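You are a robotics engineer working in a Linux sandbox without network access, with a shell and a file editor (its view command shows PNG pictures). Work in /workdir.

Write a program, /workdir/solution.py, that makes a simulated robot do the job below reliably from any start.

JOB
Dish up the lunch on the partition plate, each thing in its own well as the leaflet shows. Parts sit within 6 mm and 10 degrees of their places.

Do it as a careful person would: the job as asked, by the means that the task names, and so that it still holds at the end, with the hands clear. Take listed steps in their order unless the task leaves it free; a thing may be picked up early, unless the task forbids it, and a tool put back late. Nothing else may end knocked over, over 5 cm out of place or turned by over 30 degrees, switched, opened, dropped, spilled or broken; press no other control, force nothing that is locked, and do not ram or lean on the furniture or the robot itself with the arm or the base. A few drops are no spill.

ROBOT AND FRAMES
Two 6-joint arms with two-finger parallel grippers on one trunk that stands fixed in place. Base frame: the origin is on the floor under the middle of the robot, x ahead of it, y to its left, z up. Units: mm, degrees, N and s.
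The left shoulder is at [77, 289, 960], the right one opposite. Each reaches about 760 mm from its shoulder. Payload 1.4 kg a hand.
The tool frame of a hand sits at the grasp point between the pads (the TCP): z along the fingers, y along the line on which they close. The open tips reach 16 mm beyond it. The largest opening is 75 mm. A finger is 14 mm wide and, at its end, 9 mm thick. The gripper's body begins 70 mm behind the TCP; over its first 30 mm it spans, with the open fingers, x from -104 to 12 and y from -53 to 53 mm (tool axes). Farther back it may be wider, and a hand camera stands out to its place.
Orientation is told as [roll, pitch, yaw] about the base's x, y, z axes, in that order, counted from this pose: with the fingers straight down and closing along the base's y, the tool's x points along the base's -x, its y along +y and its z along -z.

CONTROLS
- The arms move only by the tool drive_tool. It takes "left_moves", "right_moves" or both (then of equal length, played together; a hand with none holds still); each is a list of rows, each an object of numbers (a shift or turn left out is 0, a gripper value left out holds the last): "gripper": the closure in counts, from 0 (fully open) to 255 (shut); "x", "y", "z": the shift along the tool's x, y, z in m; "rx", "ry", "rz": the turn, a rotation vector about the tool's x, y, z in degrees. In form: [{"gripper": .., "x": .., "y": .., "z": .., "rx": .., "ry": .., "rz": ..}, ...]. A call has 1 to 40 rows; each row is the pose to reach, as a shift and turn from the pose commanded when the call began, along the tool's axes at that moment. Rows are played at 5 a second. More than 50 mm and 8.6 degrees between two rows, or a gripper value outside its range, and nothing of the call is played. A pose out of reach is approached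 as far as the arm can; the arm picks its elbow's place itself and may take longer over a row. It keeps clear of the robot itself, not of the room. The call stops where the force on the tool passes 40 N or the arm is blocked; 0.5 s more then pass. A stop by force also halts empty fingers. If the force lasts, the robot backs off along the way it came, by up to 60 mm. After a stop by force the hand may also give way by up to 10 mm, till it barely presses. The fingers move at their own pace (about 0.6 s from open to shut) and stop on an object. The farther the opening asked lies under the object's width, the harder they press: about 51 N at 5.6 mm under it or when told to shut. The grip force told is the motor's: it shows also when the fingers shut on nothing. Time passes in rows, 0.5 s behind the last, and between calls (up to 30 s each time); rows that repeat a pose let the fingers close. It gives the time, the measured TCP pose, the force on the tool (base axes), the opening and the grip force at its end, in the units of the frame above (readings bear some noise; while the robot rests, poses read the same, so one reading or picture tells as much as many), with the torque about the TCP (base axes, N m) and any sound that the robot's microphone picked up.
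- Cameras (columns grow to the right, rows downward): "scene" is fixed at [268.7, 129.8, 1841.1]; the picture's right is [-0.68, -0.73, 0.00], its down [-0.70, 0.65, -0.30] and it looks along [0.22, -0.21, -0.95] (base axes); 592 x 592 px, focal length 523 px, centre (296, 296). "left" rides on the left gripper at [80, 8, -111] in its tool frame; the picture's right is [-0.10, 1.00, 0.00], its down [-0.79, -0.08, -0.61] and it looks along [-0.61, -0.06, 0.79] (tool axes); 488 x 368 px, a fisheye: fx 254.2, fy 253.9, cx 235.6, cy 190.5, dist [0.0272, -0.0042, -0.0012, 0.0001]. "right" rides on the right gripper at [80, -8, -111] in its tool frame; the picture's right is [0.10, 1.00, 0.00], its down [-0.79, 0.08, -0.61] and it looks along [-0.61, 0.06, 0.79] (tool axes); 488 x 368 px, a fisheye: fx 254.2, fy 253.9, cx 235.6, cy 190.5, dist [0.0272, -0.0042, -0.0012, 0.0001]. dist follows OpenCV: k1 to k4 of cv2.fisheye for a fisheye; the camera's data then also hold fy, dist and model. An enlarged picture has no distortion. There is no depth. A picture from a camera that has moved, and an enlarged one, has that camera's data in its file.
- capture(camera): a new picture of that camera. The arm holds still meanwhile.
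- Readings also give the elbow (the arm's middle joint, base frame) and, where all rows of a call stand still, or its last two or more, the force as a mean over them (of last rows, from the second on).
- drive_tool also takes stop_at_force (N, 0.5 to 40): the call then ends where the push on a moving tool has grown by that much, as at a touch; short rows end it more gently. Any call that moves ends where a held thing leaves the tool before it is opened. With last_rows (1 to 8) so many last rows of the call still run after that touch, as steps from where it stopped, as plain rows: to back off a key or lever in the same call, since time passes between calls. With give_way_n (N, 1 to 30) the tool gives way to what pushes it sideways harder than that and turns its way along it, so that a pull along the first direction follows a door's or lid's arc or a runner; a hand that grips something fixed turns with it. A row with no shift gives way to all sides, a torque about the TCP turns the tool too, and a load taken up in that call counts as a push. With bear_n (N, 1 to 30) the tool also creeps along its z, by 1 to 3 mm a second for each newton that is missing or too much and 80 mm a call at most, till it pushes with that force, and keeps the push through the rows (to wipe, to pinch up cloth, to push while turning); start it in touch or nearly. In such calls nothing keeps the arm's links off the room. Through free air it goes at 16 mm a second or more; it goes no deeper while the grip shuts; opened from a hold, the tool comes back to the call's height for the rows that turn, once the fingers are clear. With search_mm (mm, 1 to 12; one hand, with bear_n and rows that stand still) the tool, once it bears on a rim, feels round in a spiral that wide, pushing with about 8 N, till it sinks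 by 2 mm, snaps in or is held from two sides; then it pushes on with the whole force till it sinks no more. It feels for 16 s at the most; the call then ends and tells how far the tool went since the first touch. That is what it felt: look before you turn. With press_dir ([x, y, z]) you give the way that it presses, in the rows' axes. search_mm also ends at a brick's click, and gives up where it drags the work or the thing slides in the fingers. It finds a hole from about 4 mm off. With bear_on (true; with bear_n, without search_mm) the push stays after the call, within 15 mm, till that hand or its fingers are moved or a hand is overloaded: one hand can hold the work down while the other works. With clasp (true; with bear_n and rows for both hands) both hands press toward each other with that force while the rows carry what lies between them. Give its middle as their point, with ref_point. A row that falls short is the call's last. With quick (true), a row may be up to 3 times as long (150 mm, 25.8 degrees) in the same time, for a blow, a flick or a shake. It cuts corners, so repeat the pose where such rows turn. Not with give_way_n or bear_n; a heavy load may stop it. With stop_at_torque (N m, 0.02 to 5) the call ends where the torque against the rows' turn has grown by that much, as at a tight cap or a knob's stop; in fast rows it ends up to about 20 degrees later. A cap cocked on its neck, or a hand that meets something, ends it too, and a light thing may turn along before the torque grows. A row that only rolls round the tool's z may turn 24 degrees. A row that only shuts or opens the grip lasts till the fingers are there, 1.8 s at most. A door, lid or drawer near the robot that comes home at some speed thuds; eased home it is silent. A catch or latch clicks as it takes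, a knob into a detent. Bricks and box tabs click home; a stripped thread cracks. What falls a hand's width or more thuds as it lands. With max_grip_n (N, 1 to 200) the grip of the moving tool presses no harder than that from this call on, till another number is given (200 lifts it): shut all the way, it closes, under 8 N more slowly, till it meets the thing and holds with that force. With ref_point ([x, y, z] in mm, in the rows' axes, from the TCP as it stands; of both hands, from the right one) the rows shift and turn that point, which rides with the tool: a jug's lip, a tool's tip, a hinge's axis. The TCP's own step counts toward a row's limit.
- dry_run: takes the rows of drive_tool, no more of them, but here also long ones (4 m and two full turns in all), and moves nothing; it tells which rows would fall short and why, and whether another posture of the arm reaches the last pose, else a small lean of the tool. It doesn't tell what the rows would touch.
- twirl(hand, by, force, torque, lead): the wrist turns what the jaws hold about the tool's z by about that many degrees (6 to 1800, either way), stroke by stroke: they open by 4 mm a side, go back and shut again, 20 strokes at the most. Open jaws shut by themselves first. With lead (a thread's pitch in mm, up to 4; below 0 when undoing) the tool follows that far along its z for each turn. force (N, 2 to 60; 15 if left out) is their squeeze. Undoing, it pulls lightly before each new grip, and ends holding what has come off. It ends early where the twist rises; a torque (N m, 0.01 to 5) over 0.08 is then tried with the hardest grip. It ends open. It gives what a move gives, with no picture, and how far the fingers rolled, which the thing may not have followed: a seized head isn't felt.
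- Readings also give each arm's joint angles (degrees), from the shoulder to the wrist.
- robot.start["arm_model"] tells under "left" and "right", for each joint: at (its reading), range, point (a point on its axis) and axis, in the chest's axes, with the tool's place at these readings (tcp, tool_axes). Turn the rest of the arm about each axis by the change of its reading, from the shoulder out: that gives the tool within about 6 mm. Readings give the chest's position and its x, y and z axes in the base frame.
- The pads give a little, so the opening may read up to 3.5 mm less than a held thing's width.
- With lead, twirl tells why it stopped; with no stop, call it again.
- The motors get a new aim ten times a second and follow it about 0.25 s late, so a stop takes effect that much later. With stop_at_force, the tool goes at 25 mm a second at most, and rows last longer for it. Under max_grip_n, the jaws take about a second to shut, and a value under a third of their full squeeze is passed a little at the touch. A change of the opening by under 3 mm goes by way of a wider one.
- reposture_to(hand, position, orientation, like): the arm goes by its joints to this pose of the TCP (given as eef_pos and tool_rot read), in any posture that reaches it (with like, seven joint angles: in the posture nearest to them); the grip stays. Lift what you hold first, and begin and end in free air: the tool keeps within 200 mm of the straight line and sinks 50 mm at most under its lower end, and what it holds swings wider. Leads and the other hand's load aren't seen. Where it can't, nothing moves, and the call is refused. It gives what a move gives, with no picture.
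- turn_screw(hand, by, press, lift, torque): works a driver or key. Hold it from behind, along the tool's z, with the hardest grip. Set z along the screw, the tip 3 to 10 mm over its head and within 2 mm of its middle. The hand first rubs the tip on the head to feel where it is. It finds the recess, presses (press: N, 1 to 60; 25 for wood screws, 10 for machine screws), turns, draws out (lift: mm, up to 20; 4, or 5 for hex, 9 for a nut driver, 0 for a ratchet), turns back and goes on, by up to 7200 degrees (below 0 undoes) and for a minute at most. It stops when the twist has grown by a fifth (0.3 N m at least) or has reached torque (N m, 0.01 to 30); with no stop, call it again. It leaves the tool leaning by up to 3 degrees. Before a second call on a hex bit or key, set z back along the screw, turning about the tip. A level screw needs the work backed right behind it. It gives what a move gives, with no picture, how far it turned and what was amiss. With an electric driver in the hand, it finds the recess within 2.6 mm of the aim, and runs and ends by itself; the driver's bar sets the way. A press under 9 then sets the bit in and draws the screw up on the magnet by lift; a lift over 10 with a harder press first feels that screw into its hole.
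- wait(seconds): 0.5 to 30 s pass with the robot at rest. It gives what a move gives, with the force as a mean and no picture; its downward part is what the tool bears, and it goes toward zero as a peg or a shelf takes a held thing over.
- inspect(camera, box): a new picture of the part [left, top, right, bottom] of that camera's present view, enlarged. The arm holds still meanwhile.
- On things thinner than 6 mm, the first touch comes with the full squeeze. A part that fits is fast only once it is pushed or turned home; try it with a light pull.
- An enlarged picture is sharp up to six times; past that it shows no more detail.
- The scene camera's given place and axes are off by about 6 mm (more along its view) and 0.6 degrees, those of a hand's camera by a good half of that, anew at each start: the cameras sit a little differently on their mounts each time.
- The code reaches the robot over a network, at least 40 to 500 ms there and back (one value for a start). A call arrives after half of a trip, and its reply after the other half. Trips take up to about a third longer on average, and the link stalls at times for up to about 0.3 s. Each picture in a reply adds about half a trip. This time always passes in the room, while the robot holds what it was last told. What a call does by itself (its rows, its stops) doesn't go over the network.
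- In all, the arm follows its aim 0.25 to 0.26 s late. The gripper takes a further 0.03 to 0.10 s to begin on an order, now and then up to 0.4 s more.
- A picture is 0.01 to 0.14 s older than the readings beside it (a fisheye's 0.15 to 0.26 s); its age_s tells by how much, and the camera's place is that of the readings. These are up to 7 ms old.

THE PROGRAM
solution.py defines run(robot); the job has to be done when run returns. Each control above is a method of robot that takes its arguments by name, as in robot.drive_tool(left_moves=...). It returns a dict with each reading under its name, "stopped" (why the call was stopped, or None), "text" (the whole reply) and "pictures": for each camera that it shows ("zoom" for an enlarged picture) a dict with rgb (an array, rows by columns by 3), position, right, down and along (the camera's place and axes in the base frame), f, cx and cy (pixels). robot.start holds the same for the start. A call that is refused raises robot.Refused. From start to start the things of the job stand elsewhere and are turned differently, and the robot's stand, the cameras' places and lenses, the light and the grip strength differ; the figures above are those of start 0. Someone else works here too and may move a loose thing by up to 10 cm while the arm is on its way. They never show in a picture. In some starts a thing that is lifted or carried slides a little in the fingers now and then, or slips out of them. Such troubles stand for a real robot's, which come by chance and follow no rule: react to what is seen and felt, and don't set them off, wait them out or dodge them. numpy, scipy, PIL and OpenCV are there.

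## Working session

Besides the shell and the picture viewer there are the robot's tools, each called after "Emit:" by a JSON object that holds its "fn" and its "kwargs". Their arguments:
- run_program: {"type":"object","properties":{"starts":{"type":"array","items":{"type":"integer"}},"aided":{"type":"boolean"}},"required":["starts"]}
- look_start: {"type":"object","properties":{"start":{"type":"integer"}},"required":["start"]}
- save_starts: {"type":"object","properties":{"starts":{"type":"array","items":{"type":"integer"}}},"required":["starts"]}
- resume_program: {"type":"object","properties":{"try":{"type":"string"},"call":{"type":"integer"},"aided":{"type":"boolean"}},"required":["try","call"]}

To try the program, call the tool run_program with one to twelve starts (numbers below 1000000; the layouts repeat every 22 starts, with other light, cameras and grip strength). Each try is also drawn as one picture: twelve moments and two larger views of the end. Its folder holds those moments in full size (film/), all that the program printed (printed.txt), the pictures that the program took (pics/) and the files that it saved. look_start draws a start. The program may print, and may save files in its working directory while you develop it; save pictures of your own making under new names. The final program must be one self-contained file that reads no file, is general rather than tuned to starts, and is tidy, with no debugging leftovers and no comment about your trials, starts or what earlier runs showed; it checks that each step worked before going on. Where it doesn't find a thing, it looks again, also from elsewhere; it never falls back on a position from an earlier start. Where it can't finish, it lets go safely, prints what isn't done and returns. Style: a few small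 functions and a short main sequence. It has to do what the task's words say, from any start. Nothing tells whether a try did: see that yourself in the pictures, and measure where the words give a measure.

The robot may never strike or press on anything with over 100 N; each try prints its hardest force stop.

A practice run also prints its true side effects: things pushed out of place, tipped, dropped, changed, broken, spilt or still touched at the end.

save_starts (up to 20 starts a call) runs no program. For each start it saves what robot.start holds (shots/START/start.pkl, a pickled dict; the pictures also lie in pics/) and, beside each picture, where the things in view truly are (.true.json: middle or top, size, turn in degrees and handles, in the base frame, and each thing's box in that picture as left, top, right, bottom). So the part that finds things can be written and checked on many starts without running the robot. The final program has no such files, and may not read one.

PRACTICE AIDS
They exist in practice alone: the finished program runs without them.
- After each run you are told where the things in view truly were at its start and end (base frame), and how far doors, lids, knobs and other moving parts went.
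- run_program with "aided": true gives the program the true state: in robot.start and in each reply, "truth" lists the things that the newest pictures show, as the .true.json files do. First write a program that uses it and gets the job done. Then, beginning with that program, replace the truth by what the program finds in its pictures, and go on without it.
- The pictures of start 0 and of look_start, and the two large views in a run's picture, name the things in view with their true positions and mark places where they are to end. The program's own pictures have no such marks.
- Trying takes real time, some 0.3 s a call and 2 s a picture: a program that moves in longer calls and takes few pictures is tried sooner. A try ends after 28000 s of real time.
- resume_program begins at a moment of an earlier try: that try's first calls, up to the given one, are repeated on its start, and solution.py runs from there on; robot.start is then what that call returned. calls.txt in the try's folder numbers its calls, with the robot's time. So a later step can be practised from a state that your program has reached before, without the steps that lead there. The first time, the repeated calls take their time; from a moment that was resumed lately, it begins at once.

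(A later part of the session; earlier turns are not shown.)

```bash
cd /workdir; cat src/a_geometry.py src/b_view.py
```

```text
"""Dish up the lunch on the partition plate, in the order and the wells that the leaflet shows.

The hand cameras find the plate and the things, and the plate serves to calibrate both arms.
Each thing is then looked at, moved by the best-suited hand and grip, and looked at again.
Lengths are in mm and angles in degrees; a pose is a 4 x 4 matrix in the base frame.
"""
from contextlib import suppress
from copy import copy
from dataclasses import dataclass, replace
from itertools import product

import cv2
import numpy as np
from numpy.linalg import inv, norm
from scipy import ndimage
from scipy.optimize import least_squares
from scipy.spatial.transform import Rotation


class Mishap(Exception):
    """A step did not go as meant."""


# ---------------------------------------------------------------- geometry

def shift(x=0.0, y=0.0, z=0.0):
    pose = np.eye(4)
    pose[:3, 3] = x, y, z
    return pose


def twist(step):
    """The pose(s) given by a shift and a rotation vector."""
    step = np.asarray(step, float)
    pose = np.tile(np.eye(4), step.shape[:-1] + (1, 1))
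    turns = Rotation.from_rotvec(step[..., 3:].reshape(-1, 3), degrees=True)
    pose[..., :3, :3] = turns.as_matrix().reshape(step.shape[:-1] + (3, 3))
    pose[..., :3, 3] = step[..., :3]
    return pose


def untwist(pose):
    return np.r_[pose[:3, 3], Rotation.from_matrix(pose[:3, :3]).as_rotvec(degrees=True)]


def gap(pose, other):
    """How far two poses are apart, in mm and in degrees."""
    return norm(untwist(inv(pose) @ other).reshape(2, 3), axis=1)


def turn(axis, degrees):
    """The turn(s) about the axis 'x', 'y' or 'z'."""
    return twist(np.multiply.outer(degrees, np.eye(6)[3 + "xyz".index(axis)]))


def carry(pose, points):
    """Points given in the frame of the pose(s), told in the frame outside."""
    return points @ np.swapaxes(pose[..., :3, :3], -1, -2) + pose[..., None, :3, 3]


def bearing(vector):
    return np.degrees(np.arctan2(vector[..., 1], vector[..., 0]))


def slant(pose):
    return np.degrees(np.arccos(np.clip(pose[..., 2, 2], -1, 1)))


def wrap(degrees):
    return (degrees + 180) % 360 - 180


def circle(radius, z=0.0, x=0.0, y=0.0, count=32):
    angles = np.linspace(0, 2 * np.pi, count, endpoint=False)
    return np.c_[x + radius * np.cos(angles), y + radius * np.sin(angles), np.full(count, z)]


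def lathe(*profile):
    """Points on a round body, from pairs of radius and height."""
    return np.vstack([circle(radius, z) for radius, z in profile])


def block(*ranges):
    return np.array(list(product(*ranges)), float)


# ---------------------------------------------------------------- the arms' build

SHOULDERS = {"left": np.array([60.0, 300, 960]), "right": np.array([60.0, -300, 960])}
SHOULDER_OUT, UPPER_ARM, FOREARM, WRIST_LINK = 20.0, 264.0, 252.3, 73.9
WRIST = np.array([-44, 0, -166.4])  # in the tool frame
ELBOW_CRANK = 13.76
DOWN = np.diag([-1.0, 1, -1, 1])
UP = np.array([0.0, 0, 1])
OPEN = 75.0


def tool_pose(position, roll=0, pitch=0, yaw=0):
    return shift(*position) @ turn("z", yaw) @ turn("y", pitch) @ turn("x", roll) @ DOWN


class Posture:
    """The arm's joints for one pose of the tool or a stack of them."""

    def __init__(self, hand, tool):
        self.fingers, back = tool[..., :3, 2], -tool[..., :3, 0]
        self.wrist = tool[..., :3, :3] @ WRIST + tool[..., :3, 3]
        arm = self.wrist - SHOULDERS[hand]
        self.out = arm * [1, 1, 0] / norm(arm[..., :2], axis=-1, keepdims=True)
        self.side = np.cross(UP, self.out)
        lean = np.arctan2(np.sum(self.fingers * self.out, -1), -self.fingers[..., 2])
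        self.hinge = self.out * np.cos(lean)[..., None] + UP * np.sin(lean)[..., None]
        self.shoulder = SHOULDERS[hand] + SHOULDER_OUT * self.out
        self.forearm_end = self.wrist + WRIST_LINK * np.cross(self.hinge, self.side)
        span = self.forearm_end - self.shoulder
        self.stretch = norm(span, axis=-1)
        bend = np.arccos(np.clip((self.stretch ** 2 - UPPER_ARM ** 2 - FOREARM ** 2) / (2 * UPPER_ARM * FOREARM), -1, 1))
        rise = (np.arctan2(np.sum(span * self.out, -1), span[..., 2])
                - np.arctan2(FOREARM * np.sin(bend), UPPER_ARM + FOREARM * np.cos(bend)))
        self.elbow = self.shoulder + UPPER_ARM * (self.out * np.sin(rise)[..., None] + UP * np.cos(rise)[..., None])
        self.bend = np.degrees(bend)
        self.pitch = 180 - np.degrees(rise + bend + lean) - ELBOW_CRANK
        self.sway = np.degrees(np.arcsin(np.sum(self.fingers * self.side, -1)))
        self.roll = np.degrees(np.arctan2(-np.sum(np.cross(self.hinge, back) * self.fingers, -1),
                                          np.sum(self.hinge * back, -1)))

    def strain(self):
        """0 at ease, 1 at the edge of what the arm does safely."""
        stretched = np.clip((self.stretch - 440) / 40, 0, 1)
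        return np.max([(self.stretch - 470) / 36, (abs(self.pitch) - 74 + 12 * stretched) / 10,
                       (abs(self.sway) - 60) / 20, (abs(self.roll) - 100) / 14, (self.bend - 140) / 15,
                       0 * stretched], axis=0)

    def axes(self):
        """For each joint, a point on its axis and the direction of that."""
        return [(self.shoulder - SHOULDER_OUT * self.out, UP + 0 * self.out), (self.shoulder, self.side),
                (self.elbow, self.side), (self.forearm_end, self.side), (self.wrist, self.hinge), (self.wrist, self.fingers)]

    def loads(self):
        """The torque of the arm's own weight on each joint, in N m."""
        masses = [(0, self.shoulder), (1.5, (self.shoulder + self.elbow) / 2), (1.0, (self.elbow + self.forearm_end) / 2),
                  (0.5, self.forearm_end), (0.4, self.wrist), (0.7, self.wrist + 76 * self.fingers)]
        return [-9.81e-3 * np.sum(sum(kg * (at - point) for kg, at in masses[joint:]) @ np.cross(np.eye(3), UP) * axis, -1)
                for joint, (point, axis) in enumerate(self.axes())]


def finger(opening, side):
    """The corners of one finger in the tool frame."""
    sections = [(16, -5.5, 2.7), (0, -18.5, 6), (-32, -44, 21), (-47, -69, 24), (-70, -96, 25)]
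    return np.array([(x, side * (opening / 2 + y), z) for z, rear, thick in sections
                     for x, y in ((6, 0), (6, thick), (rear, 0), (rear, 2.7))], float)


# ---------------------------------------------------------------- pictures

TONES = np.array([[1 / 3, 1, 0], [1 / 3, -1, 1], [1 / 3, 0, -1]], np.float32)  # brightness, red-green, green-blue


def told_camera(picture):
    axes = np.transpose([picture[key] for key in ("right", "down", "along")])
    return twist([*picture["position"], *Rotation.from_matrix(axes).as_rotvec(degrees=True)])


class View:
    """A picture of a hand camera, with the poses that the camera and the tool truly had."""

    def __init__(self, picture, arm):
        self.lens, self.arm, self.read, self.white = picture, arm, arm.read, arm.white
        self.place()
        self.light = cv2.GaussianBlur(picture["rgb"].astype(np.float32) + 15, (0, 0), 0.7)
        self.free = np.zeros(self.light.shape[:2], np.uint8)
        cv2.circle(self.free, (int(picture["cx"]), int(picture["cy"])), 268, 1, -1)
        for part in finger(arm.opening, 1), finger(arm.opening, -1), block((-20, 9), (-50, 50), (-72, -100)):
            self.hide(carry(self.tool, part), 5)
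        self.free[[0, -1]] = self.free[:, [0, -1]] = 0

    def place(self):
        """Set the true poses by the arm's present calibration."""
        self.tool = self.arm.calibration.tool(self.read)
        self.camera = self.tool @ self.arm.calibration.mount

    def hide(self, points, margin):
        hull = cv2.convexHull(self.pixels(points).astype(np.int32))
        cv2.fillConvexPoly(self.free, hull, 0)
        cv2.polylines(self.free, [hull], True, 0, 2 * margin + 1)

    def without(self, things):
        """The view with those of the things blanked out that lie near."""
        view = copy(self)
        view.free = self.free.copy()
        for thing in things:
            if thing and thing.pose is not None and norm(thing.middle() - self.camera[:3, 3]) < 450:
                view.hide(carry(thing.pose, thing.kind.body()), 1)
        return view

    def pixels(self, points):
        seen = (points - self.camera[:3, 3]) @ self.camera[:3, :3]
        off_axis = np.hypot(seen[..., 0], seen[..., 1]) + 1e-9
        angle = np.arctan2(off_axis, seen[..., 2])
        scale = angle * np.polyval([*self.lens["dist"][::-1], 1], np.minimum(angle, 1.3) ** 2) / off_axis
        return (seen[..., :2] * scale[..., None] * (self.lens["f"], self.lens["fy"])
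                + (self.lens["cx"] - 0.5, self.lens["cy"] - 0.5))

    def tones(self, points):
        """The colours, against the plate's steel, of those of the points that are in sight."""
        light, free = self.sample(self.pixels(points)[None])
        return np.log(light[free]) @ TONES - self.white

    def sample(self, pixels):
        """The colours at a sheet of pixels, and whether the hand leaves them in sight."""
        pixels = pixels.astype(np.float32)
        return (cv2.remap(self.light, pixels, None, cv2.INTER_LINEAR, borderMode=cv2.BORDER_REPLICATE),
                cv2.remap(self.free, pixels, None, cv2.INTER_NEAREST) > 0)


def sharpness(ray):
    """How finely a camera at the end of that ray shows a level patch: 1 from 200 mm straight above."""
    return np.maximum(ray[..., 2], 0) * 200 ** 2 / norm(ray, axis=-1) ** 3


class Grid:
    """A level patch of the room, cut into square cells."""

    def __init__(self, low, high, cell=3.0):
        self.low, self.cell = np.array(low, float), cell
        self.xy = np.stack(np.meshgrid(*(np.arange(a, b, cell) for a, b in zip(low, high)), indexing="ij"), -1)

    def window(self, middle, reach):
        return tuple(slice(a, b + 1) for a, b in zip(self.index(middle - reach), self.index(middle + reach)))

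    def seen(self, view, z, cells=...):
        """The picture as from straight above, for things at that height, and how sharp it is there."""
        points = np.insert(self.xy[cells], 2, z, axis=-1)
        light, free = view.sample(view.pixels(points))
        ray = view.camera[:3, 3] - points
        return cv2.transform(np.log(light), TONES.T) - view.white, free * sharpness(ray)

    def kernel(self, radius):
        """Offsets from a middle cell, as complex numbers."""
        steps = np.arange(-int(radius / self.cell), int(radius / self.cell) + 1) * self.cell
        return steps[:, None] + 1j * steps

    def index(self, points):
        cells = np.round((points[..., :2] - self.low) / self.cell).astype(int)
        return tuple(np.clip(cells[..., axis], 0, self.xy.shape[axis] - 1) for axis in (0, 1))

    def peaks(self, score, spacing, count):
        """The places of the best local maxima."""
        top = (score == ndimage.maximum_filter(score, int(2 * spacing / self.cell) + 1)) & (score > 0)
        return self.xy[top][np.argsort(-score[top])[:count]]


def correlate(image, kernel):
    return cv2.filter2D(image.astype(np.float32), -1, kernel.astype(np.float32), borderType=cv2.BORDER_CONSTANT)


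def ring_score(grid, tone, free, radius):
    """How well edges run round each cell at that radius (up to 1), and the share of the ring in sight."""
    slope = np.gradient(tone, axis=0) + 1j * np.gradient(tone, axis=1)
    free = cv2.erode(free.astype(np.uint8), np.ones((3, 3)))
    edges = free * (slope ** 2).sum(-1) / ((abs(slope) ** 2).sum(-1) + 0.025 ** 2)
    offsets = grid.kernel(radius + 6)
    ring = np.exp(-0.5 * ((abs(offsets) - radius) / 2) ** 2)
    ring /= ring.sum()
    facing = ring * np.exp(2j * np.angle(offsets))
    share = correlate(free, ring)
    return (correlate(edges.real, facing.real) + correlate(edges.imag, facing.imag)) / np.maximum(share, 0.6), share


# ---------------------------------------------------------------- fitting shapes to edges

def hollow_edge(tones):
    """The plate's wells are darker than its top."""
    return np.gradient(tones[..., 0] - tones[..., 1] / 3, axis=1) * 30


def any_edge(tones):
    return norm(np.gradient(tones, axis=1) * [0.5, 1, 1], axis=-1) * 22


def dark_edge(tones):
    """Darker inside, or of another colour."""
    slope = np.gradient(tones, axis=1)
    return 16 * slope[..., 0] + 22 * norm(slope[..., 1:], axis=-1) - 0.4


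def faint_edge(tones):
    """Steel against steel."""
    return 2.5 * any_edge(tones)


def blue_edge(tones):
    return np.gradient(tones[..., 1] + tones[..., 2], axis=1) * 12


def bright_line(tones):
    """A steel rim."""
    light = np.pad(tones[..., 0] - tones[..., 1] / 2 - tones[..., 2] / 2, ((0, 0), (4, 4)), "edge")
    return (light[:, 4:-4] - (light[:, :-8] + light[:, 8:]) / 2) * 5


@dataclass
class Curve:
    """A flat loop on a body or, if solid, the silhouette of a convex cloud of points."""
    points: np.ndarray
    response: callable
    clarity: float = 1.0  # the share of it that a good picture shows as an edge
    solid: bool = False
    elevations: tuple = (-90, 90)  # from which it shows, in the body's frame

    def shows(self, view, pose):
        eye = (inv(pose) @ view.camera)[:3, 3] - self.points.mean(0)
        return self.elevations[0] <= np.degrees(np.arcsin(eye[2] / norm(eye))) <= self.elevations[1]

    def trace(self, view, pose):
        """Points along the curve as this view shows it, and the way that it runs there."""
        points = self.points
        if self.solid:
            pixels = view.pixels(carry(pose, points)).astype(np.float32)
            corners = points[cv2.convexHull(pixels, clockwise=True, returnPoints=False)[:, 0]]
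            corners = np.vstack([corners, corners[:1]])
            run = np.r_[0, np.cumsum(norm(np.diff(view.pixels(carry(pose, corners)), axis=0), axis=1))]
            marks = np.linspace(0, run[-1], 48, endpoint=False)
            points = np.stack([np.interp(marks, run, column) for column in corners.T], 1)
        return points, np.roll(points, -1, 0) - np.roll(points, 1, 0)


def match_edges(view, pose, curves, reach, drift=0.0):
    """For points on the curves: the nearest clear edge across them, within `reach` pixels."""
    steps = np.arange(-reach - 2, reach + 2.1, 0.5)
    found = [np.zeros((0, 8))]
    for curve in (curve for curve in curves if curve.shows(view, pose)):
        points, ways = curve.trace(view, pose)
        pixels = view.pixels(carry(pose, points))
        along = view.pixels(carry(pose, points + ways / 100)) - pixels
        across = np.c_[-along[:, 1], along[:, 0]] / (norm(along, axis=1, keepdims=True) + 1e-9)
        light, free = view.sample(drift + pixels[:, None] + steps[:, None] * across[:, None])
        response = curve.response(light / light.mean(1, keepdims=True) @ TONES)
        clear = np.clip(response, 0, None)
        best = (clear / (clear + 1) * np.exp(-0.5 * (steps / reach) ** 2))[:, 2:-2].argmax(1) + 2
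        rows = np.arange(len(points))
        for _ in range(2):
            uphill = np.argmax([response[rows, best + k] for k in (-1, 0, 1)], axis=0) - 1
            best = np.clip(best + uphill, 1, len(steps) - 2)
        before, peak, after = (response[rows, best + k] for k in (-1, 0, 1))
        offset = steps[best] + 0.25 * np.clip((after - before) / np.maximum(2 * peak - before - after, 1e-6), -2, 2)
        matches = np.c_[points, across, offset, np.clip(peak, 0, 1), np.full(len(rows), curve.clarity)]
        found.append(matches[free[:, len(steps) // 2]])
    found = np.vstack(found)
    return found[:, :3], found[:, 3:5], *found[:, 5:].T


@dataclass
class Fit:
    pose: np.ndarray
    score: float  # near 1 if the edges are as clear as they should be
    count: int  # of the points in sight


def fit(views, start, curves, leeway, reaches=(8, 6, 4, 3, 2, 2)):
    """Shift and turn a body onto its edges, with that leeway along and about the base's axes.

    Several views may each drift by a few pixels to agree.
    """
    pose, nudges, drifts = start, twist(np.eye(6) * 0.01), np.zeros(2 * len(views))
    stiffness = np.diag(4.0 / np.square(np.r_[leeway, drifts + (2.5 if len(views) > 1 else 0.01)]))
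    axes = np.kron(np.eye(2), start[:3, :3])
    stiffness[:6, :6] = axes.T @ stiffness[:6, :6] @ axes
    for reach in reaches:
        matches = []
        for view, drift, own in zip(views, drifts.reshape(-1, 2), np.eye(len(views))):
            points, across, *match = match_edges(view, pose, curves, reach, drift)
            moved = view.pixels(carry(pose @ nudges, points)) - view.pixels(carry(pose, points))
            matches.append((np.c_[(moved * across).sum(-1).T * 100, np.kron(own, across)], *match))
        slopes, offsets, weights, expected = map(np.concatenate, zip(*matches))
        pull, step = stiffness @ np.r_[untwist(inv(pose) @ start), -drifts], np.zeros(len(stiffness))
        for width in reach, reach / 3, reach / 5:
            trust = slopes.T * weights / (1 + ((offsets - slopes @ step) / width) ** 2)
            step = np.linalg.solve(trust @ slopes + stiffness, trust @ offsets + pull)
        pose, drifts = pose @ twist(step[:6]), drifts + step[6:]
    met = weights @ np.exp(-0.5 * ((offsets - slopes @ step) / 0.8) ** 2)
    return Fit(pose, met / max(expected.sum(), 16) * np.exp(-np.mean(drifts ** 2) / 50), len(offsets))


def fit_widely(views, guess, curves, leeway, enough, tries, reaches=(8, 6, 4, 3, 2, 2)):
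    """The best of the fits from the guess and from starts round it, tried till one scores enough."""
    fits = []
    for step in np.random.default_rng(0).normal(size=(tries, 6)) * leeway * np.arange(tries).clip(0, 1)[:, None]:
        start = guess @ twist(step @ np.kron(np.eye(2), guess[:3, :3]))
        fits.append(fit(views, start, curves, 2 * np.array(leeway), reaches))
        if fits[-1].score > enough:
            break
    return max(fits, key=lambda found: found.score)
```

```bash
cd /workdir; cat src/c_plate.py src/d_things.py
```

```text
# ---------------------------------------------------------------- the plate

TABLE_TOP, MAT_TOP, PLATE_TOP, WELL_DEPTH = 740.0, 750.0, 764.0, 10.0
PLATE_HALF = np.array([135.0, 180])
WELLS = {  # x (away from the spoon's slot), y and radius, in the plate's frame
    "dal": (99.3, 144, 27.7), "rasam": (99.3, 72, 27.7), "greens": (99.3, 0, 27.7), "curd": (99.3, -72, 27.7),
    "tumbler": (99.3, -144, 27.7), "rice": (-12.5, 0, 52.6), "spice": (25.4, -135, 29.2), "cashew": (-50.5, -135, 29.2),
    "vadai": (25.4, 135, 31.7), "cake": (-50.5, 135, 31.7), "left ball": (-112, 135, 17.7), "right ball": (-112, -135, 17.7)}
SLOT = (-112, 0)


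def plate_curves():
    wells = [Curve(circle(radius, 0, x, y, int(radius)), hollow_edge) for x, y, radius in WELLS.values()]
    bend = circle(19.3, count=16)
    corners = np.vstack([np.roll(bend, -4 * k, 0)[:5] + [*(PLATE_HALF - 18) * signs, 0]
                         for k, signs in enumerate([(1, 1), (-1, 1), (-1, -1), (1, -1)])])
    border = np.vstack([np.linspace(a, b, int(norm(b - a) / 9) + 1, endpoint=False)
                        for a, b in zip(corners, np.roll(corners, -1, 0))])
    return wells + [Curve(border[::-1], hollow_edge)]


PLATE_CURVES = plate_curves()


def level(pose):
    """The plate's pose with its height and levelness put right."""
    return shift(*pose[:2, 3], PLATE_TOP) @ turn("z", bearing(pose[:3, 0]))


def fit_plate(view, guess, tries=6):
    """The plate as one view shows it, or None."""
    found = fit_widely([view], guess, PLATE_CURVES, [9, 9, 9, 3, 3, 3], 0.75, tries, (14, 10, 7, 5, 3, 2, 2))
    return found if found.score > 0.55 and found.count > 150 else None


def steel_colour(views, plate):
    points = carry(plate, block(np.arange(-120, 121, 10), np.arange(-160, 161, 10), [0]))
    return np.median(np.vstack([view.tones(points) + view.white for view in views]), axis=0)


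def search_plate(view):
    """Look for the pattern of the wells anywhere in a view. Gives the plate, or None."""
    grid = Grid((150, -400), (800, 400))
    tone, sharp = grid.seen(view, PLATE_TOP)
    rings = {radius: ndimage.maximum_filter(ring_score(grid, tone, sharp > 0, radius)[0], 7)
             for radius in {well[2] for well in WELLS.values()}}
    guesses = []
    for yaw in range(0, 360, 5):
        score = sum(rings[radius][grid.index(grid.xy[::2, ::2] + carry(turn("z", yaw), np.array([[x, y, 0]]))[0, :2])]
                    for x, y, radius in WELLS.values())
        x, y = grid.xy[::2, ::2].reshape(-1, 2)[score.argmax()]
        guesses.append((score.max(), x, y, yaw))
    fits = [fit_plate(view, shift(x, y, PLATE_TOP) @ turn("z", yaw), 4) for _, x, y, yaw in sorted(guesses)[-4:]]
    return max(filter(None, fits), key=lambda found: found.score, default=None)


# ---------------------------------------------------------------- calibration

FINGERTIPS = [Curve(np.array([(x, side * (OPEN / 2 + 0.3 + y), z) for x, y, z in (
    (5.7, 0, 16), (5.7, 2.7, 16), (-5.5, 0, 16), (-5.5, 2.7, 16), (5.7, 0, -6), (5.7, 6.7, -6), (-23.4, 0, -6))]),
    hollow_edge, solid=True) for side in (1, -1)]


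class Calibration:
    """How a hand and its camera truly stand, against what the motors read."""
    USUAL = np.r_[np.zeros(6), 0.05, 0.11, 0.5, 0.64, np.zeros(9)]
    SPREAD = np.r_[[2.5] * 6, 0.05, 0.08, 0.2, 0.2, [3.5] * 3, [0.4] * 3, [1.5] * 3]

    def __init__(self, hand, told_mount, changes=0.0):
        self.hand, self.told_mount = hand, told_mount
        self.offsets, self.sag, mount, self.base = np.split(self.USUAL + self.SPREAD * changes, [6, 10, 16])
        self.mount = told_mount @ twist(mount)

    def tool(self, read):
        """Where the tool truly stands when the motors read that pose, or each of a stack."""
        posture, error = Posture(self.hand, read), shift(*self.base)
        for (point, axis), offset, sag, load in zip(posture.axes(), self.offsets, [0, *self.sag, 0], posture.loads()):
            joint = twist(np.concatenate([point, axis * (offset + sag * load)[..., None]], -1))
            joint[..., :3, 3] -= (joint[..., :3, :3] @ point[..., None])[..., 0]
            error = error @ joint
        return error @ read

    def reading(self, true):
        """What the motors read when the tool truly stands so."""
        read = true
        for _ in range(3):
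            read = true @ inv(self.tool(read)) @ read
        return read


@dataclass
class Sighting:
    """What one picture measures in its camera's frame: the plate's pose and the place of the TCP."""
    read: np.ndarray
    plate: np.ndarray
    tcp: np.ndarray


def sight(view, plate):
    masked, view.free = view.free, np.ones_like(view.free)
    tool = fit([view], view.tool, FINGERTIPS, [5, 5, 5, 0.01, 0.01, 0.01], (10, 7, 5, 3, 2, 2))
    view.free = masked
    tcp = (inv(view.camera) @ tool.pose)[:3, 3] if tool.score > 0.5 else np.full(3, np.nan)
    return Sighting(view.read, inv(view.camera) @ plate, tcp)


def calibrate(arms, plate):
    """Put right the calibration of these arms, and give the plate's pose, so that all sightings agree."""
    def misfit(values):
        moved, errors = plate @ twist([*values[:2], 0, 0, 0, values[2]]), [values[3:]]
        for arm, changes in zip(arms, np.split(values[3:], len(arms))):
            arm.calibration = trial = Calibration(arm.hand, arm.calibration.told_mount, changes)
            for seen, tool in zip(arm.sightings, trial.tool(np.array([seen.read for seen in arm.sightings]))):
                error = untwist(inv(tool) @ moved @ inv(trial.mount @ seen.plate)) / np.repeat([0.8, 0.22], 3)
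                errors += [error / (1 + error @ error / 25) ** 0.4, np.nan_to_num(inv(trial.mount)[:3, 3] - seen.tcp)]
        return np.concatenate(errors)

    values = least_squares(misfit, np.zeros(3 + len(arms) * len(Calibration.USUAL)), ftol=1e-3, max_nfev=15).x
    misfit(values)
    return plate @ twist([*values[:2], 0, 0, 0, values[2]])


# ---------------------------------------------------------------- the things

def likeness(tones, colour, shade=0.42):
    spread = np.array([shade, 0.05, 0.05]) + np.abs(colour) * [0, 0.12, 0.3]
    return np.exp((tones - np.float32(colour)) ** 2 @ np.float32(-0.5 / spread ** 2))


@dataclass(eq=False)
class Kind:
    """A sort of thing. Its frame has z up and its origin in the middle of its underside."""
    name: str
    colour: tuple  # of its patch, against steel
    patch: np.ndarray  # points on its upper face
    curves: list
    radius: float
    height: float
    face: float  # the height of its round outline
    grips: np.ndarray  # poses of the tool in its frame
    width: float  # between the fingers
    opening: float  # to reach round it
    squeeze: float
    length: float = 0.0  # along y, beyond the radius

    def body(self):
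        ring = lathe((0.8 * self.radius, 0), (self.radius, self.face), (0.7 * self.radius, self.height))[::2]
        return np.vstack([ring + [0, y, 0] for y in {-self.length, 0, self.length}])

    def middle(self, pose):
        return pose[:3, 3] + pose[:3, 2] * self.height / 2


def grip(height, tilt, depth):
    """The tool, leaning by `tilt`, on a body's axis at `height`, with the fingertips `depth` below that."""
    sin, cos = abs(np.sin(np.radians(tilt))), abs(np.cos(np.radians(tilt)))
    x = max(0.0, 6 - depth / (sin + cos))
    z = max(0.0, 16 - (depth - (6 - x) * sin) / cos)
    return shift(z=height) @ turn("y", -tilt) @ DOWN @ shift(-x * np.sign(tilt), 0, -z)


def grips(height, depth, tilts=(-25, -12, 0, 10, 20, 25, 30, 35, 40, 45, 50)):
    return np.array([grip(height, tilt, depth) for tilt in tilts])


def side_grips(height, tilts, across=0.0, along=-6.0):
    return shift(z=height) @ turn("y", -np.array(tilts)) @ DOWN @ shift(across, 0, along)


def disc(inner, outer, z):
    return lathe(*((radius, z) for radius in np.linspace(inner, outer, 4)))


def pillow(radius, bulge, height):
    """A round, flat body with a rounded edge."""
    return lathe(*((radius - bulge + bulge * np.cos(angle), height / 2 * (1 + np.sin(angle)))
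                   for angle in np.linspace(-np.pi / 2, np.pi / 2, 9)))


def rim(radius, z, clarity=0.9):
    return Curve(circle(radius, z, count=64), bright_line, clarity, elevations=(9, 90))


def cup(name, colour, radius, face, depth):
    return Kind(name, colour, disc(3, 17, face - 6), [rim(radius, face)], 29, face + 0.7, face,
                grips(face - 1, depth), width=57, opening=73, squeeze=25)


def sweet(name, colour, bulge, height):
    return Kind(name, colour, disc(9, 20, height - 4), [Curve(pillow(26.6, bulge, height), any_edge, 0.8, solid=True)],
                27, height, height / 2, grips(height / 2, height / 2 - 2.5), width=53, opening=69, squeeze=14)


DAL = cup("dal cup", (-0.7, 0.29, 1.2), 27.55, 37.6, 16)
RASAM = cup("rasam cup", (-0.8, 0.57, 0.31), 27.55, 37.6, 16)
GREENS = cup("greens cup", (-0.83, -0.26, 0.43), 27.55, 37.6, 16)
CURD = cup("curd cup", (0.08, -0.01, 0), 27.55, 37.6, 16)
GLOSSY, LAMP = (DAL, RASAM, GREENS), (0.8, 1, 1.3)  # these mirror the lamp's light
SPICE = cup("spice powder cup", (-0.33, 0.21, 0.31), 28.1, 25, 11.5)
CASHEW = cup("cashew cup", (-0.03, 0.12, 0.3), 28.1, 25, 11.5)
VADAI = sweet("vadai", (-0.15, 0.25, 0.5), 11.5, 19)
CAKE = sweet("jaggery cake", (-0.57, 0.3, 0.16), 3.5, 16)
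DOME = lathe(*((15.6 * np.cos(angle), 16 + 15.6 * np.sin(angle)) for angle in np.linspace(-0.26, np.pi / 2, 9)))
BALL = Kind(
    "sesame ball", (-0.62, 0.05, 0.03), disc(2, 10, 20), [Curve(DOME, dark_edge, 0.8, solid=True)],  # over its case
    17, 32, 16, grips(16, 8), width=32, opening=49, squeeze=12)
RICE = Kind(
    "rice bowl", (0.05, 0, 0.02), disc(5, 38, 35), [rim(56.8, 41.3, 0.8), Curve(circle(47.7, 30.5), any_edge, 0.4)],
    58, 42, 41, np.concatenate([shift(0, side * 55.5, 38) @ turn("x", -side * 12) @ grips(0, 6) for side in (1, -1)]),
    width=2, opening=20, squeeze=200)
TUMBLER = Kind(
    "tumbler", (-0.28, 0.04, 0.02), disc(3, 17, 70),
    [rim(28, 75.2), Curve(lathe((21.3, 0), (22.8, 2), (27.6, 74.8)), faint_edge, 0.8, solid=True, elevations=(-90, 35)),
     Curve(circle(21.3), faint_edge, 0.8, elevations=(-90, 0))],
    29, 75.5, 75,
    np.concatenate([grips(72, 15, (-35, -20, 0, 10, 20, 30, 40, 50)), side_grips(60, (-65, -50, 55, 60, 65, 70)),
                    side_grips(38, (-130, -110, -90, -70, -50, 70, 90, 110, 120, 130)), side_grips(16, (120, 130, 135)),
                    side_grips(11, range(132, 145, 3), -2.5, -10.5)]),
    width=52, opening=71, squeeze=25)
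HANDLE = shift(0, -18, 8)  # where the spoon is held
SPOON = Kind(
    "spoon", (-0.46, -0.35, -0.34), block((-3, 0, 3), np.arange(-55, 1, 5), [11]),
    [Curve(block((-5.6, 5.6), (-63, 8.8), (1.3, 12.9)), blue_edge, 0.8, solid=True),
     Curve(circle(1, 7.6) * [14.2, 19.7, 1] + [0, 44, 0], any_edge, 0.7)],
    11, 15, 8, np.concatenate([HANDLE @ turn("z", yaw) @ grips(1, 5, (-15, 0, 15, 25, 35, 45)) for yaw in (90, -90)]),
    width=11, opening=40, squeeze=25, length=53)

LYING = shift(z=25.7) @ turn("y", 86) @ shift(z=-36)  # the tumbler on its side, its mouth toward +x


@dataclass(eq=False)
class Thing:
    kind: Kind
    well: np.ndarray  # its place in the plate's frame
    under: object = None  # the thing that it is to be stacked on
    pose: np.ndarray = None
    seat: np.ndarray = None  # where it was last set down, in the plate's frame
    score: float = 0.0  # how clearly it was last seen
    placed: bool = False

    def middle(self):
        return self.kind.middle(self.pose)


def lunch():
    """The leaflet's steps, in their order."""
    steps = [(DAL, "dal"), (RASAM, "rasam"), (GREENS, "greens"), (CURD, "curd"), (TUMBLER, "tumbler"), (RICE, "rice"),
             (SPICE, "spice"), (CASHEW, "cashew"), (VADAI, "vadai"), (CAKE, "cake")]
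    things = [Thing(kind, shift(*WELLS[well][:2], -WELL_DEPTH)) for kind, well in steps]
    things += [Thing(under.kind, under.well @ shift(z=under.kind.height), under) for under in things[-2:]]
    things += [Thing(SPOON, shift(*SLOT, -WELL_DEPTH))]
    return things + [Thing(BALL, shift(*WELLS[well][:2], -WELL_DEPTH)) for well in ("left ball", "right ball")]


# ---------------------------------------------------------------- finding things

def is_lying(kind, pose):
    return kind is TUMBLER and slant(pose) > 45


def best_views(views, kind, pose, count=3):
    """The sharpest of the views that have the thing in sight."""
    outline = carry(pose, circle(min(kind.radius, 30), kind.face, count=12))
    worth = [sharpness(view.camera[:3, 3] - outline[0]) * max(len(view.tones(outline)) - 7, 0) for view in views]
    return [views[k] for k in np.argsort(worth)[::-1][:count] if worth[k] > max(0.3, 0.25 * max(worth))]


def colour_match(views, kind, pose):
    patch = kind.middle(pose) + disc(8, 20, 0) if is_lying(kind, pose) else carry(pose, kind.patch)
    tones = np.vstack([view.tones(patch) for view in views])
    if not len(tones):
        return 0.0
    glares = np.array([0, 0.05, 0.12, 0.25, 0.5] if kind in GLOSSY else [0])
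    colours = np.log(np.exp(kind.colour @ inv(TONES)) + np.outer(glares, LAMP)) @ TONES
    match = max(likeness(tones.mean(0), colour, 0.8) * (1 - glare / 2) for colour, glare in zip(colours, glares))
    return match ** (0.2 if kind is TUMBLER else 0.8)  # bare steel mirrors what is round it


def fit_resting(views, kind, guess):
    """Fit a thing near a guessed pose, in each way that it may rest there."""
    if kind is SPOON:
        starts = [guess, guess @ shift(y=-27) @ turn("z", 180) @ shift(y=27)]
        fits = [fit_widely(views, start, kind.curves, [6, 6, 2, 1, 1, 8], 0.9, 3) for start in starts]
    elif is_lying(kind, guess):
        ground = shift(*kind.middle(guess)) @ turn("z", bearing(guess[:3, 2])) @ shift(z=-25.7)
        fits = [fit_widely(views, ground @ turn("z", yaw) @ LYING, kind.curves, [8, 8, 3, 1, 1, 9], 1.0, 10)
                for yaw in (0, 180)]
    else:
        face, down = shift(*carry(guess, UP[None] * kind.face)[0]), shift(z=-kind.face)
        fits = [fit(views, face @ down, kind.curves, [12, 12, 6, 0.01, 0.01, 0.01])]
        leaning = [(min(18, 500 / kind.radius), range(0, 360, 90), 1.03), (20, range(45, 360, 90), 0.7)]
        for tilt, yaws, enough in [(70, range(0, 360, 30), 1.1)] if kind is BALL else leaning:
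            for yaw in yaws if 0.15 < max(found.score for found in fits) < enough else ():
                fits.append(fit(views, face @ turn("z", yaw) @ turn("y", tilt) @ down, kind.curves, [12, 12, 6, 10, 10, 4]))
                fits[-1].score -= 0.08
    return max(fits, key=lambda found: found.score)


def examine(views, kind, guess):
    """The fit of a thing near a guessed pose, scored by its edges, its colour and its height."""
    views = best_views(views, kind, guess)
    if not views:
        return Fit(guess, 0.0, 0)
    found = fit_resting(views, kind, guess)
    sunk = max(TABLE_TOP - 6 - carry(found.pose, kind.body())[:, 2].min(), 0)
    found.score *= colour_match(views, kind, found.pose) * np.exp(-(sunk / 10) ** 2)
    return found


class Scan:
    """Maps over a patch of the table that tell where each kind of thing may be."""

    def __init__(self, views, grid):
        self.views, self.grid = views, grid

    def blend(self, z, rate):
        """The mean over the views, the sharpest counting most, of what `rate` makes of each at that height."""
        total, weight = np.zeros((2, *self.grid.xy.shape[:2]))
        for view in self.views:
            cells = self.grid.window(view.camera[:2, 3] + [60, 0], 330)
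            if min(total[cells].shape) > 10:
                tone, sharp = self.grid.seen(view, z, cells)
                score, sure = rate(tone, sharp > 0)
                total[cells] += score * (sure * sharp) ** 2
                weight[cells] += (sure * sharp) ** 2
        return total / (weight + 0.005)

    def shade(self, z, colour):
        return self.blend(z, lambda tone, free: (likeness(tone, colour), free))

    def round_places(self, kind, zones):
        """Where a ring of the thing's size has its colour inside."""
        def rate(tone, free):
            ring, share = ring_score(self.grid, tone, free, kind.radius - 1)
            patch = abs(self.grid.kernel(kind.radius)) <= 0.6 * kind.radius
            colour = correlate(tone * free[..., None], patch) / np.maximum(correlate(free, patch), 1)[..., None]
            return cv2.dilate(ring * likeness(colour, kind.colour), np.ones((3, 3))), share > 0.7

        floors = TABLE_TOP, MAT_TOP, PLATE_TOP
        scores = [cv2.GaussianBlur(self.blend(floor + kind.face, rate), (0, 0), 1) for floor in floors]
        return [shift(*xy, floors[np.argmax(scores, 0)[self.grid.index(xy)]])
                for zone in zones for xy in self.grid.peaks(np.max(scores, 0) * zone - 0.03, 20, 5)]

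    def long_places(self, colour, z, half_width, half_length, zones):
        """Where, and which way, a bar of that colour lies between two stretches of another."""
        match = self.shade(z, colour)
        yaws, scores = np.arange(0, 180, 15), []
        for yaw in yaws:
            at = self.grid.kernel(half_length + half_width + 20) * np.exp(-1j * np.radians(yaw))
            bars = [(abs(at.real) < half_length) & (abs(at.imag - side * (half_width + 14)) < (6 if side else half_width))
                    for side in (0, 1, -1)]
            inside, left, right = (correlate(match, bar / bar.sum()) for bar in bars)
            scores.append(inside - np.maximum(left, right))
        return [shift(*xy) @ turn("z", yaws[np.argmax(scores, 0)[self.grid.index(xy)]])
                for zone in zones for xy in self.grid.peaks(np.max(scores, 0) * zone - 0.1, 40, 3)]

    def guesses(self, kind, zones):
        """The likeliest poses of a thing in each of the zones, which are masks over the grid."""
        if kind is SPOON:
            return [place @ turn("z", 90) @ shift(0, 27, MAT_TOP)
                    for place in self.long_places(kind.colour, MAT_TOP + 8, 6, 33, zones)]
        lying = self.long_places((0, 0, 0.01), TABLE_TOP + 36, 20, 30, zones) if kind is TUMBLER else []
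        return self.round_places(kind, zones) + [place @ shift(z=TABLE_TOP + 3) @ LYING for place in lying]


def overlap(kind, pose, other):
    apart = abs(kind.middle(pose) - other.middle())
    return norm(apart[:2]) < 0.75 * (kind.radius + other.kind.radius) and apart[2] < 0.35 * (kind.height + other.kind.height)
```

```bash
cd /workdir; cat src/e_plan.py src/f_arm.py
```

```text
# ---------------------------------------------------------------- obstacles

@dataclass
class Box:
    """An obstacle that stands on the origin of its pose: a box with rounded upright edges."""
    pose: np.ndarray
    half: tuple  # of the rectangle between the middles of its round corners
    radius: float
    height: float

    def distance(self, points):
        x, y, z = np.moveaxis(carry(inv(self.pose), points), -1, 0)
        side = np.hypot(np.maximum(abs(x) - self.half[0], 0), np.maximum(abs(y) - self.half[1], 0)) - self.radius
        return np.maximum(side, abs(z - self.height / 2) - self.height / 2)


def thing_box(kind, pose):
    return Box(pose, (0, kind.length), kind.radius, kind.height)


def slab(top):
    return Box(np.eye(4), (2000, 2000), 100, top)


ROBOT = [Box(np.eye(4), (148, 600), 20, 852)] + [Box(shift(*at[:2]), (0, 0), 50, 1030) for at in SHOULDERS.values()]
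MAROON, LEAF, BASIN_BLUE, PAPER = (-0.85, 0.34, -0.01), (-0.57, -0.28, 0.48), (-0.6, -0.37, -0.26), (0.15, 0, 0)


def patch_points(grid, mask):
    """The points of a mask's large patches."""
    labels, _ = ndimage.label(ndimage.binary_opening(mask))
    return grid.xy[(labels > 0) & (np.bincount(labels.ravel())[labels] > 300)]


def find_mat(scan):
    points = patch_points(scan.grid, scan.shade(MAT_TOP, MAROON) + scan.shade(MAT_TOP, LEAF) > 0.3)
    if not len(points):
        raise Mishap("the mat is not in sight")
    frame = turn("z", (cv2.minAreaRect(points.astype(np.float32))[2] + 45) % 90 - 45)
    low, high = np.percentile(points @ frame[:2, :2], [0.1, 99.9], axis=0)
    return Box(frame @ shift(*(low + high) / 2), (high - low) / 2, 0, MAT_TOP)


def find_basin(scan):
    """The blue basin on the left, and the laundry in it."""
    points = patch_points(scan.grid, scan.shade(MAT_TOP + 38, BASIN_BLUE) > 0.2)
    if not len(points):
        return []
    rows = np.unique(points[:, 0])
    middle = shift((rows[0] + rows[-1]) / 2, np.median([points[points[:, 0] == x, 1].min() for x in rows]) + 130)
    return [Box(middle, (200, 110), 20, 794), Box(middle, (160, 70), 20, 850)]


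def find_leaflet(scan, mat):
    """The leaflet, by the straight edge of its foot beyond the mat."""
    paper = scan.shade(TABLE_TOP, PAPER)
    places = block(mat.half[0] + np.arange(-10, 120, 3), np.arange(-450, 0, 12), [TABLE_TOP], [0], [0], np.arange(-14, 15, 2))
    feet, strip = mat.pose @ twist(places), block([0], np.arange(-205, 206, 10), [0])
    rise = sum(np.sign(x) * paper[scan.grid.index(carry(feet, strip + [x, 0, 0]))].sum(-1) for x in (-9, -3, 3, 9))
    return Box(feet[rise.argmax()] @ turn("y", 15) @ shift(60, 0, -30), (40, 200), 20, 360)


# ---------------------------------------------------------------- choosing how to grip and where to look from

REGRIP = 6.0  # the cost of one more pick and place


def fingertips(opening):
    return block((-7, 7), np.outer((1, -1), (opening / 2, opening / 2 + 9)).ravel(), (16,))


def hand_points(opening):
    """Points all over a hand, and how much more room than the fingers each is to have."""
    fingers = [fingertips(opening) - [0, 0, z] for z in (0, 14)]
    for corners in finger(opening, 1), finger(opening, -1):
        fingers += [corners, (corners[4:] + corners[:-4]) / 2]
    body = [block(np.linspace(-104, 12, 5), np.linspace(-53, 53, 5), (-70,)), block((-104, -45, 12), (-53, 53), (-100, -170)),
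            carry(shift(88, 0, -123) @ turn("y", -38), block((-12, 12), (-22, 0, 22), (-13, 13))),
            block((35, 55), (-22, 22), (-108,))]
    fingers, body = np.vstack(fingers), np.vstack(body)
    return np.vstack([fingers, body]), np.repeat([0, 9], [len(fingers), len(body)])


def effort(arm, tools, opening, boxes):
    """What speaks against each of these poses of the tool: strain, leaning, and want of room."""
    strain = np.maximum(*(arm.strain(shift(z=rise) @ tools) for rise in (0, 40)))
    in_reach = strain <= 1.15
    cost = 3 * strain ** 2 + 100 * np.maximum(strain - 1, 0) + 1000 * ~in_reach + 0.8 * (1 + tools[..., 2, 2])
    points, room = hand_points(opening)
    points = carry(tools[in_reach], points)
    for box in boxes:
        near = box.distance(tools[in_reach][:, :3, 3]) < 190
        crowding = np.zeros(len(near))
        crowding[near] = 4 * np.exp(np.minimum((room - box.distance(points[near])).max(-1) / 3.5, 5))
        cost[in_reach] += crowding
    return cost


def variants(kind, picking):
    """The turns of the tool round a thing that leave it the same hold, and what each costs."""
    if kind is not SPOON:
        return turn("z", np.arange(0, 360, 10)), np.zeros(36)
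    yaws, rolls = block(range(-45, 46, 15), range(-10, 11, 5)).T if picking else np.zeros((2, 1))
    return HANDLE @ turn("z", yaws) @ turn("y", rolls) @ inv(HANDLE), (yaws / 30) ** 2


def grip_costs(table, arm, thing, pose, holds):
    """For each hold on the thing at that pose: the best pose of the tool, and its cost."""
    kind, floor, picking = thing.kind, table.floor(thing.kind, pose), pose is thing.pose
    boxes = table.boxes(but=thing) + [slab(floor - 8)] + ([] if picking else table.boxes_to_come(before=thing))
    turns, cost = variants(kind, picking)
    tools = pose @ turns[:, None] @ holds
    lift = np.maximum(floor - carry(tools, fingertips(kind.opening))[..., 2].min(-1), 0)
    tools[..., 2, 3] += lift
    cost = cost[:, None] + effort(arm, tools, kind.opening, boxes) + 8 * tools[..., 2, 1] ** 2 + (lift - lift.min()) ** 2 / 4
    return tools[cost.argmin(0), np.arange(len(holds))], cost.min(0)


def rests(table, thing):
    """Where, in the plate's frame, a thing can be put down for a new grip."""
    kind = thing.kind
    places = [shift(x, side * y) for x, y in ((-72, 74), (42, 72), (-100, 95)) for side in (1, -1)]
    places += [shift(*WELLS["rice"][:2], -WELL_DEPTH)]
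    if is_lying(kind, thing.pose):
        places = [places[-1] @ turn("z", yaw) @ LYING for yaw in range(0, 360, 15)]
    elif kind is SPOON:
        places = [shift(*SLOT) @ turn("z", yaw) for yaw in range(0, 360, 30)]
    elif kind is RICE:
        places = []
    return [place for place in places if all(
        box.distance(carry(table.plate @ place, kind.body())).min() > 5 for box in table.thing_boxes(but=thing))]


def plan(table, thing, early):
    """The first leg of the cheapest way to the thing's well: the arm, its grip, and where the thing is to go.

    If it is too early for the well, that leg ends at a rest. Gives None if there is no way.
    """
    for places in [thing.well], [thing.well, *rests(table, thing)]:
        options = [[grip_costs(table, arm, thing, pose, thing.kind.grips) for arm in table.arms]
                   for pose in [thing.pose, *table.plate @ np.array(places)]]
        costs = np.array([[cost for _, cost in option] for option in options])
        legs = costs[:, None] + costs + REGRIP
        steps, onward = legs.min((2, 3)), np.where(np.arange(len(costs)) == 1, 0, np.inf)
        for _ in range(2):
            onward[2:] = (steps + onward).min(1)[2:]
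        onward[1] += 1000 * early
        total, stop = (steps[0] + onward).min(), (steps[0] + onward).argmin()
        if total < 2 * REGRIP:
            break
    hand, hold = np.unravel_index(legs[0, stop].argmin(), legs.shape[2:])
    return (table.arms[hand], options[0][hand][0][hold], places[stop - 1]) if total < 80 else None


def viewpoint(arm, point, spin, boxes):
    """The pose of the tool, spun so about its own axis, whose camera best shows that point, and its cost."""
    lens = arm.calibration.mount[:3, 3] + np.outer((200, 225, 255, 300, 360), turn("y", -18)[:3, 2])
    leans = turn("z", bearing(point - SHOULDERS[arm.hand])) @ turn("y", -np.arange(0, 51, 5))
    tools = np.concatenate([shift(*point) @ leans @ DOWN @ turn("z", spin) @ shift(*-seen) for seen in lens])
    cameras = (tools @ arm.calibration.mount)[:, :3, 3]
    costs = effort(arm, tools, OPEN, boxes + [slab(825)]) - 3 * sharpness(cameras - point)
    return tools[costs.argmin()], costs.min()


# ---------------------------------------------------------------- moving

def glide(hand, start, goal, pace):
    """Poses from start to goal, round the shoulder, easing in and out, at most `pace` mm apart."""
    ends = []
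    for pose in start, goal:
        out = pose[:3, 3] - SHOULDERS[hand]
        roll, pitch, yaw = Rotation.from_matrix((pose @ DOWN)[:3, :3]).as_euler("xyz", degrees=True)
        ends.append(np.array([norm(out[:2]), bearing(out), out[2], roll, pitch, wrap(yaw - bearing(out))]))
    way = ends[1] - ends[0]
    length = norm([way[0], np.radians(way[1]) * max(ends[0][0], ends[1][0]), way[2]])
    angle = norm(way[3:5]) + abs(way[1] + way[5])
    shares = np.linspace(0, 1, int(1.5 * max(length, 5 * angle) / pace) + 2)[1:]
    radius, azimuth, z, roll, pitch, yaw = (ends[0] + np.outer(shares ** 2 * (3 - 2 * shares), way)).T
    return (shift(*SHOULDERS[hand]) @ turn("z", azimuth) @ twist(np.outer(radius, np.eye(6)[0]) + np.outer(z, np.eye(6)[2]))
            @ turn("z", yaw) @ turn("y", pitch) @ turn("x", roll) @ DOWN)


class Arm:
    """One arm with its hand and camera. Its methods take and give true poses, not those that the motors read."""

    def __init__(self, robot, hand):
        self.robot, self.hand, self.side = robot, hand, np.sign(SHOULDERS[hand][1])
        self.note(robot.start)
        self.aim, self.white, self.sightings = self.read, np.zeros(3, np.float32), []
        self.thing = self.hold = None  # what it holds, and the tool's pose in the frame of that
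        self.first_hold = self.origin = None  # that hold, and the tool's pose, when the fingers closed
        self.calibration = Calibration(hand, inv(self.read) @ told_camera(robot.start["pictures"][hand]))

    def note(self, reply):
        self.read = tool_pose(reply[self.hand + "_eef_pos"], *reply[self.hand + "_tool_rot"])
        self.opening = reply[self.hand + "_grip_width"]

    def tool(self):
        return self.calibration.tool(self.read)

    def strain(self, tools):
        return Posture(self.hand, self.calibration.reading(tools)).strain()

    def drive(self, aims, opening=None, **options):
        """Play poses, as the motors are to read them."""
        for first in range(0, len(aims), 40):
            part = aims[first:first + 40]
            rows = [dict(zip(("x", "y", "z", "rx", "ry", "rz"), (untwist(inv(self.aim) @ aim) / np.repeat([1000, 1], 3)).tolist()))
                    for aim in part]
            if opening is not None:
                rows[0]["gripper"] = round(255 * (1 - opening / OPEN))
            self.play(rows, part[-1], options)

    def play(self, rows, aim, options):
        try:
            reply = self.robot.drive_tool(**{self.hand + "_moves": rows}, **options)
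        except self.robot.Refused as refusal:
            raise Mishap(str(refusal)) from refusal
        self.note(reply)
        fell_short = "out of reach" in reply["text"] and gap(self.read, aim)[0] > 5
        self.aim = self.read if reply["stopped"] or fell_short else aim
        if self.thing:
            self.thing.pose = self.tool() @ inv(self.hold)
        if reply["stopped"]:
            if "left the tool" in reply["stopped"]:
                self.thing = None
            raise Mishap(reply["stopped"])

    def set_fingers(self, opening, squeeze=200):
        self.drive([self.aim] * 2, opening, max_grip_n=squeeze)

    def within_reach(self, tools, limit=1.0):
        """The poses, each drawn in toward the shoulder as far as it takes."""
        inward, pulls = -Posture(self.hand, tools).out, np.arange(0, 100, 2.0)
        drawn = twist(np.multiply.outer(pulls, np.c_[inward, 0 * inward])) @ tools
        return drawn[(np.maximum(self.strain(drawn), limit) + pulls[:, None] / 1000).argmin(0), np.arange(len(tools))]

    def path(self, *corners):
        pace = 32 if self.thing is None else 20
        return self.within_reach(np.concatenate([glide(self.hand, *ends, pace) for ends in zip(corners, corners[1:])]))

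    def travel(self, goal, boxes, opening=None):
        """Up, across as low as leaves room, and down."""
        start, points = self.calibration.tool(self.aim), hand_points(max(self.opening, opening or 0))[0]
        if self.thing:
            points = np.vstack([points, carry(inv(self.hold), self.thing.kind.body())])
        routes = []
        for height in np.arange(min(start[2, 3], goal[2, 3], 960), 961, 12):
            ends = [shift(z=max(height - pose[2, 3], 0)) @ pose for pose in (start, goal)]
            swept = carry(self.path(*ends), points)
            routes.append((min(box.distance(swept).min() for box in boxes), ends))
            if routes[-1][0] > 18:
                break
        ends = max(routes, key=lambda route: route[0])[1]
        self.drive(self.calibration.reading(self.path(start, *ends, goal, goal, goal)), opening)

    def reach(self, goal, **options):
        """A short, direct move. The aim leads by as much as the soft joints now trail it."""
        aim = self.calibration.reading(self.within_reach(goal[None], 1.2)[0]) @ inv(self.read) @ self.aim
        self.drive(glide(self.hand, self.aim, aim, 10), **options)

    def lower(self, goal):
        """Gently to a pose where it may touch."""
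        thing = self.thing
        try:
            self.reach(goal, stop_at_force=25)
        except Mishap:
            if self.thing is not thing or gap(self.tool(), goal)[0] > 5:
                raise

    def settle(self, goal):
        for _ in range(3):
            if gap(self.tool(), goal)[0] > 0.8:
                self.reach(goal)

    def view(self):
        """A picture, taken with the arm at rest."""
        for _ in range(3):
            picture = self.robot.capture(camera=self.hand)["pictures"][self.hand]
            before, self.read = self.read, told_camera(picture) @ inv(self.calibration.told_mount)
            if gap(before, self.read)[0] < 1.2:
                break
        return View(picture, self)
```

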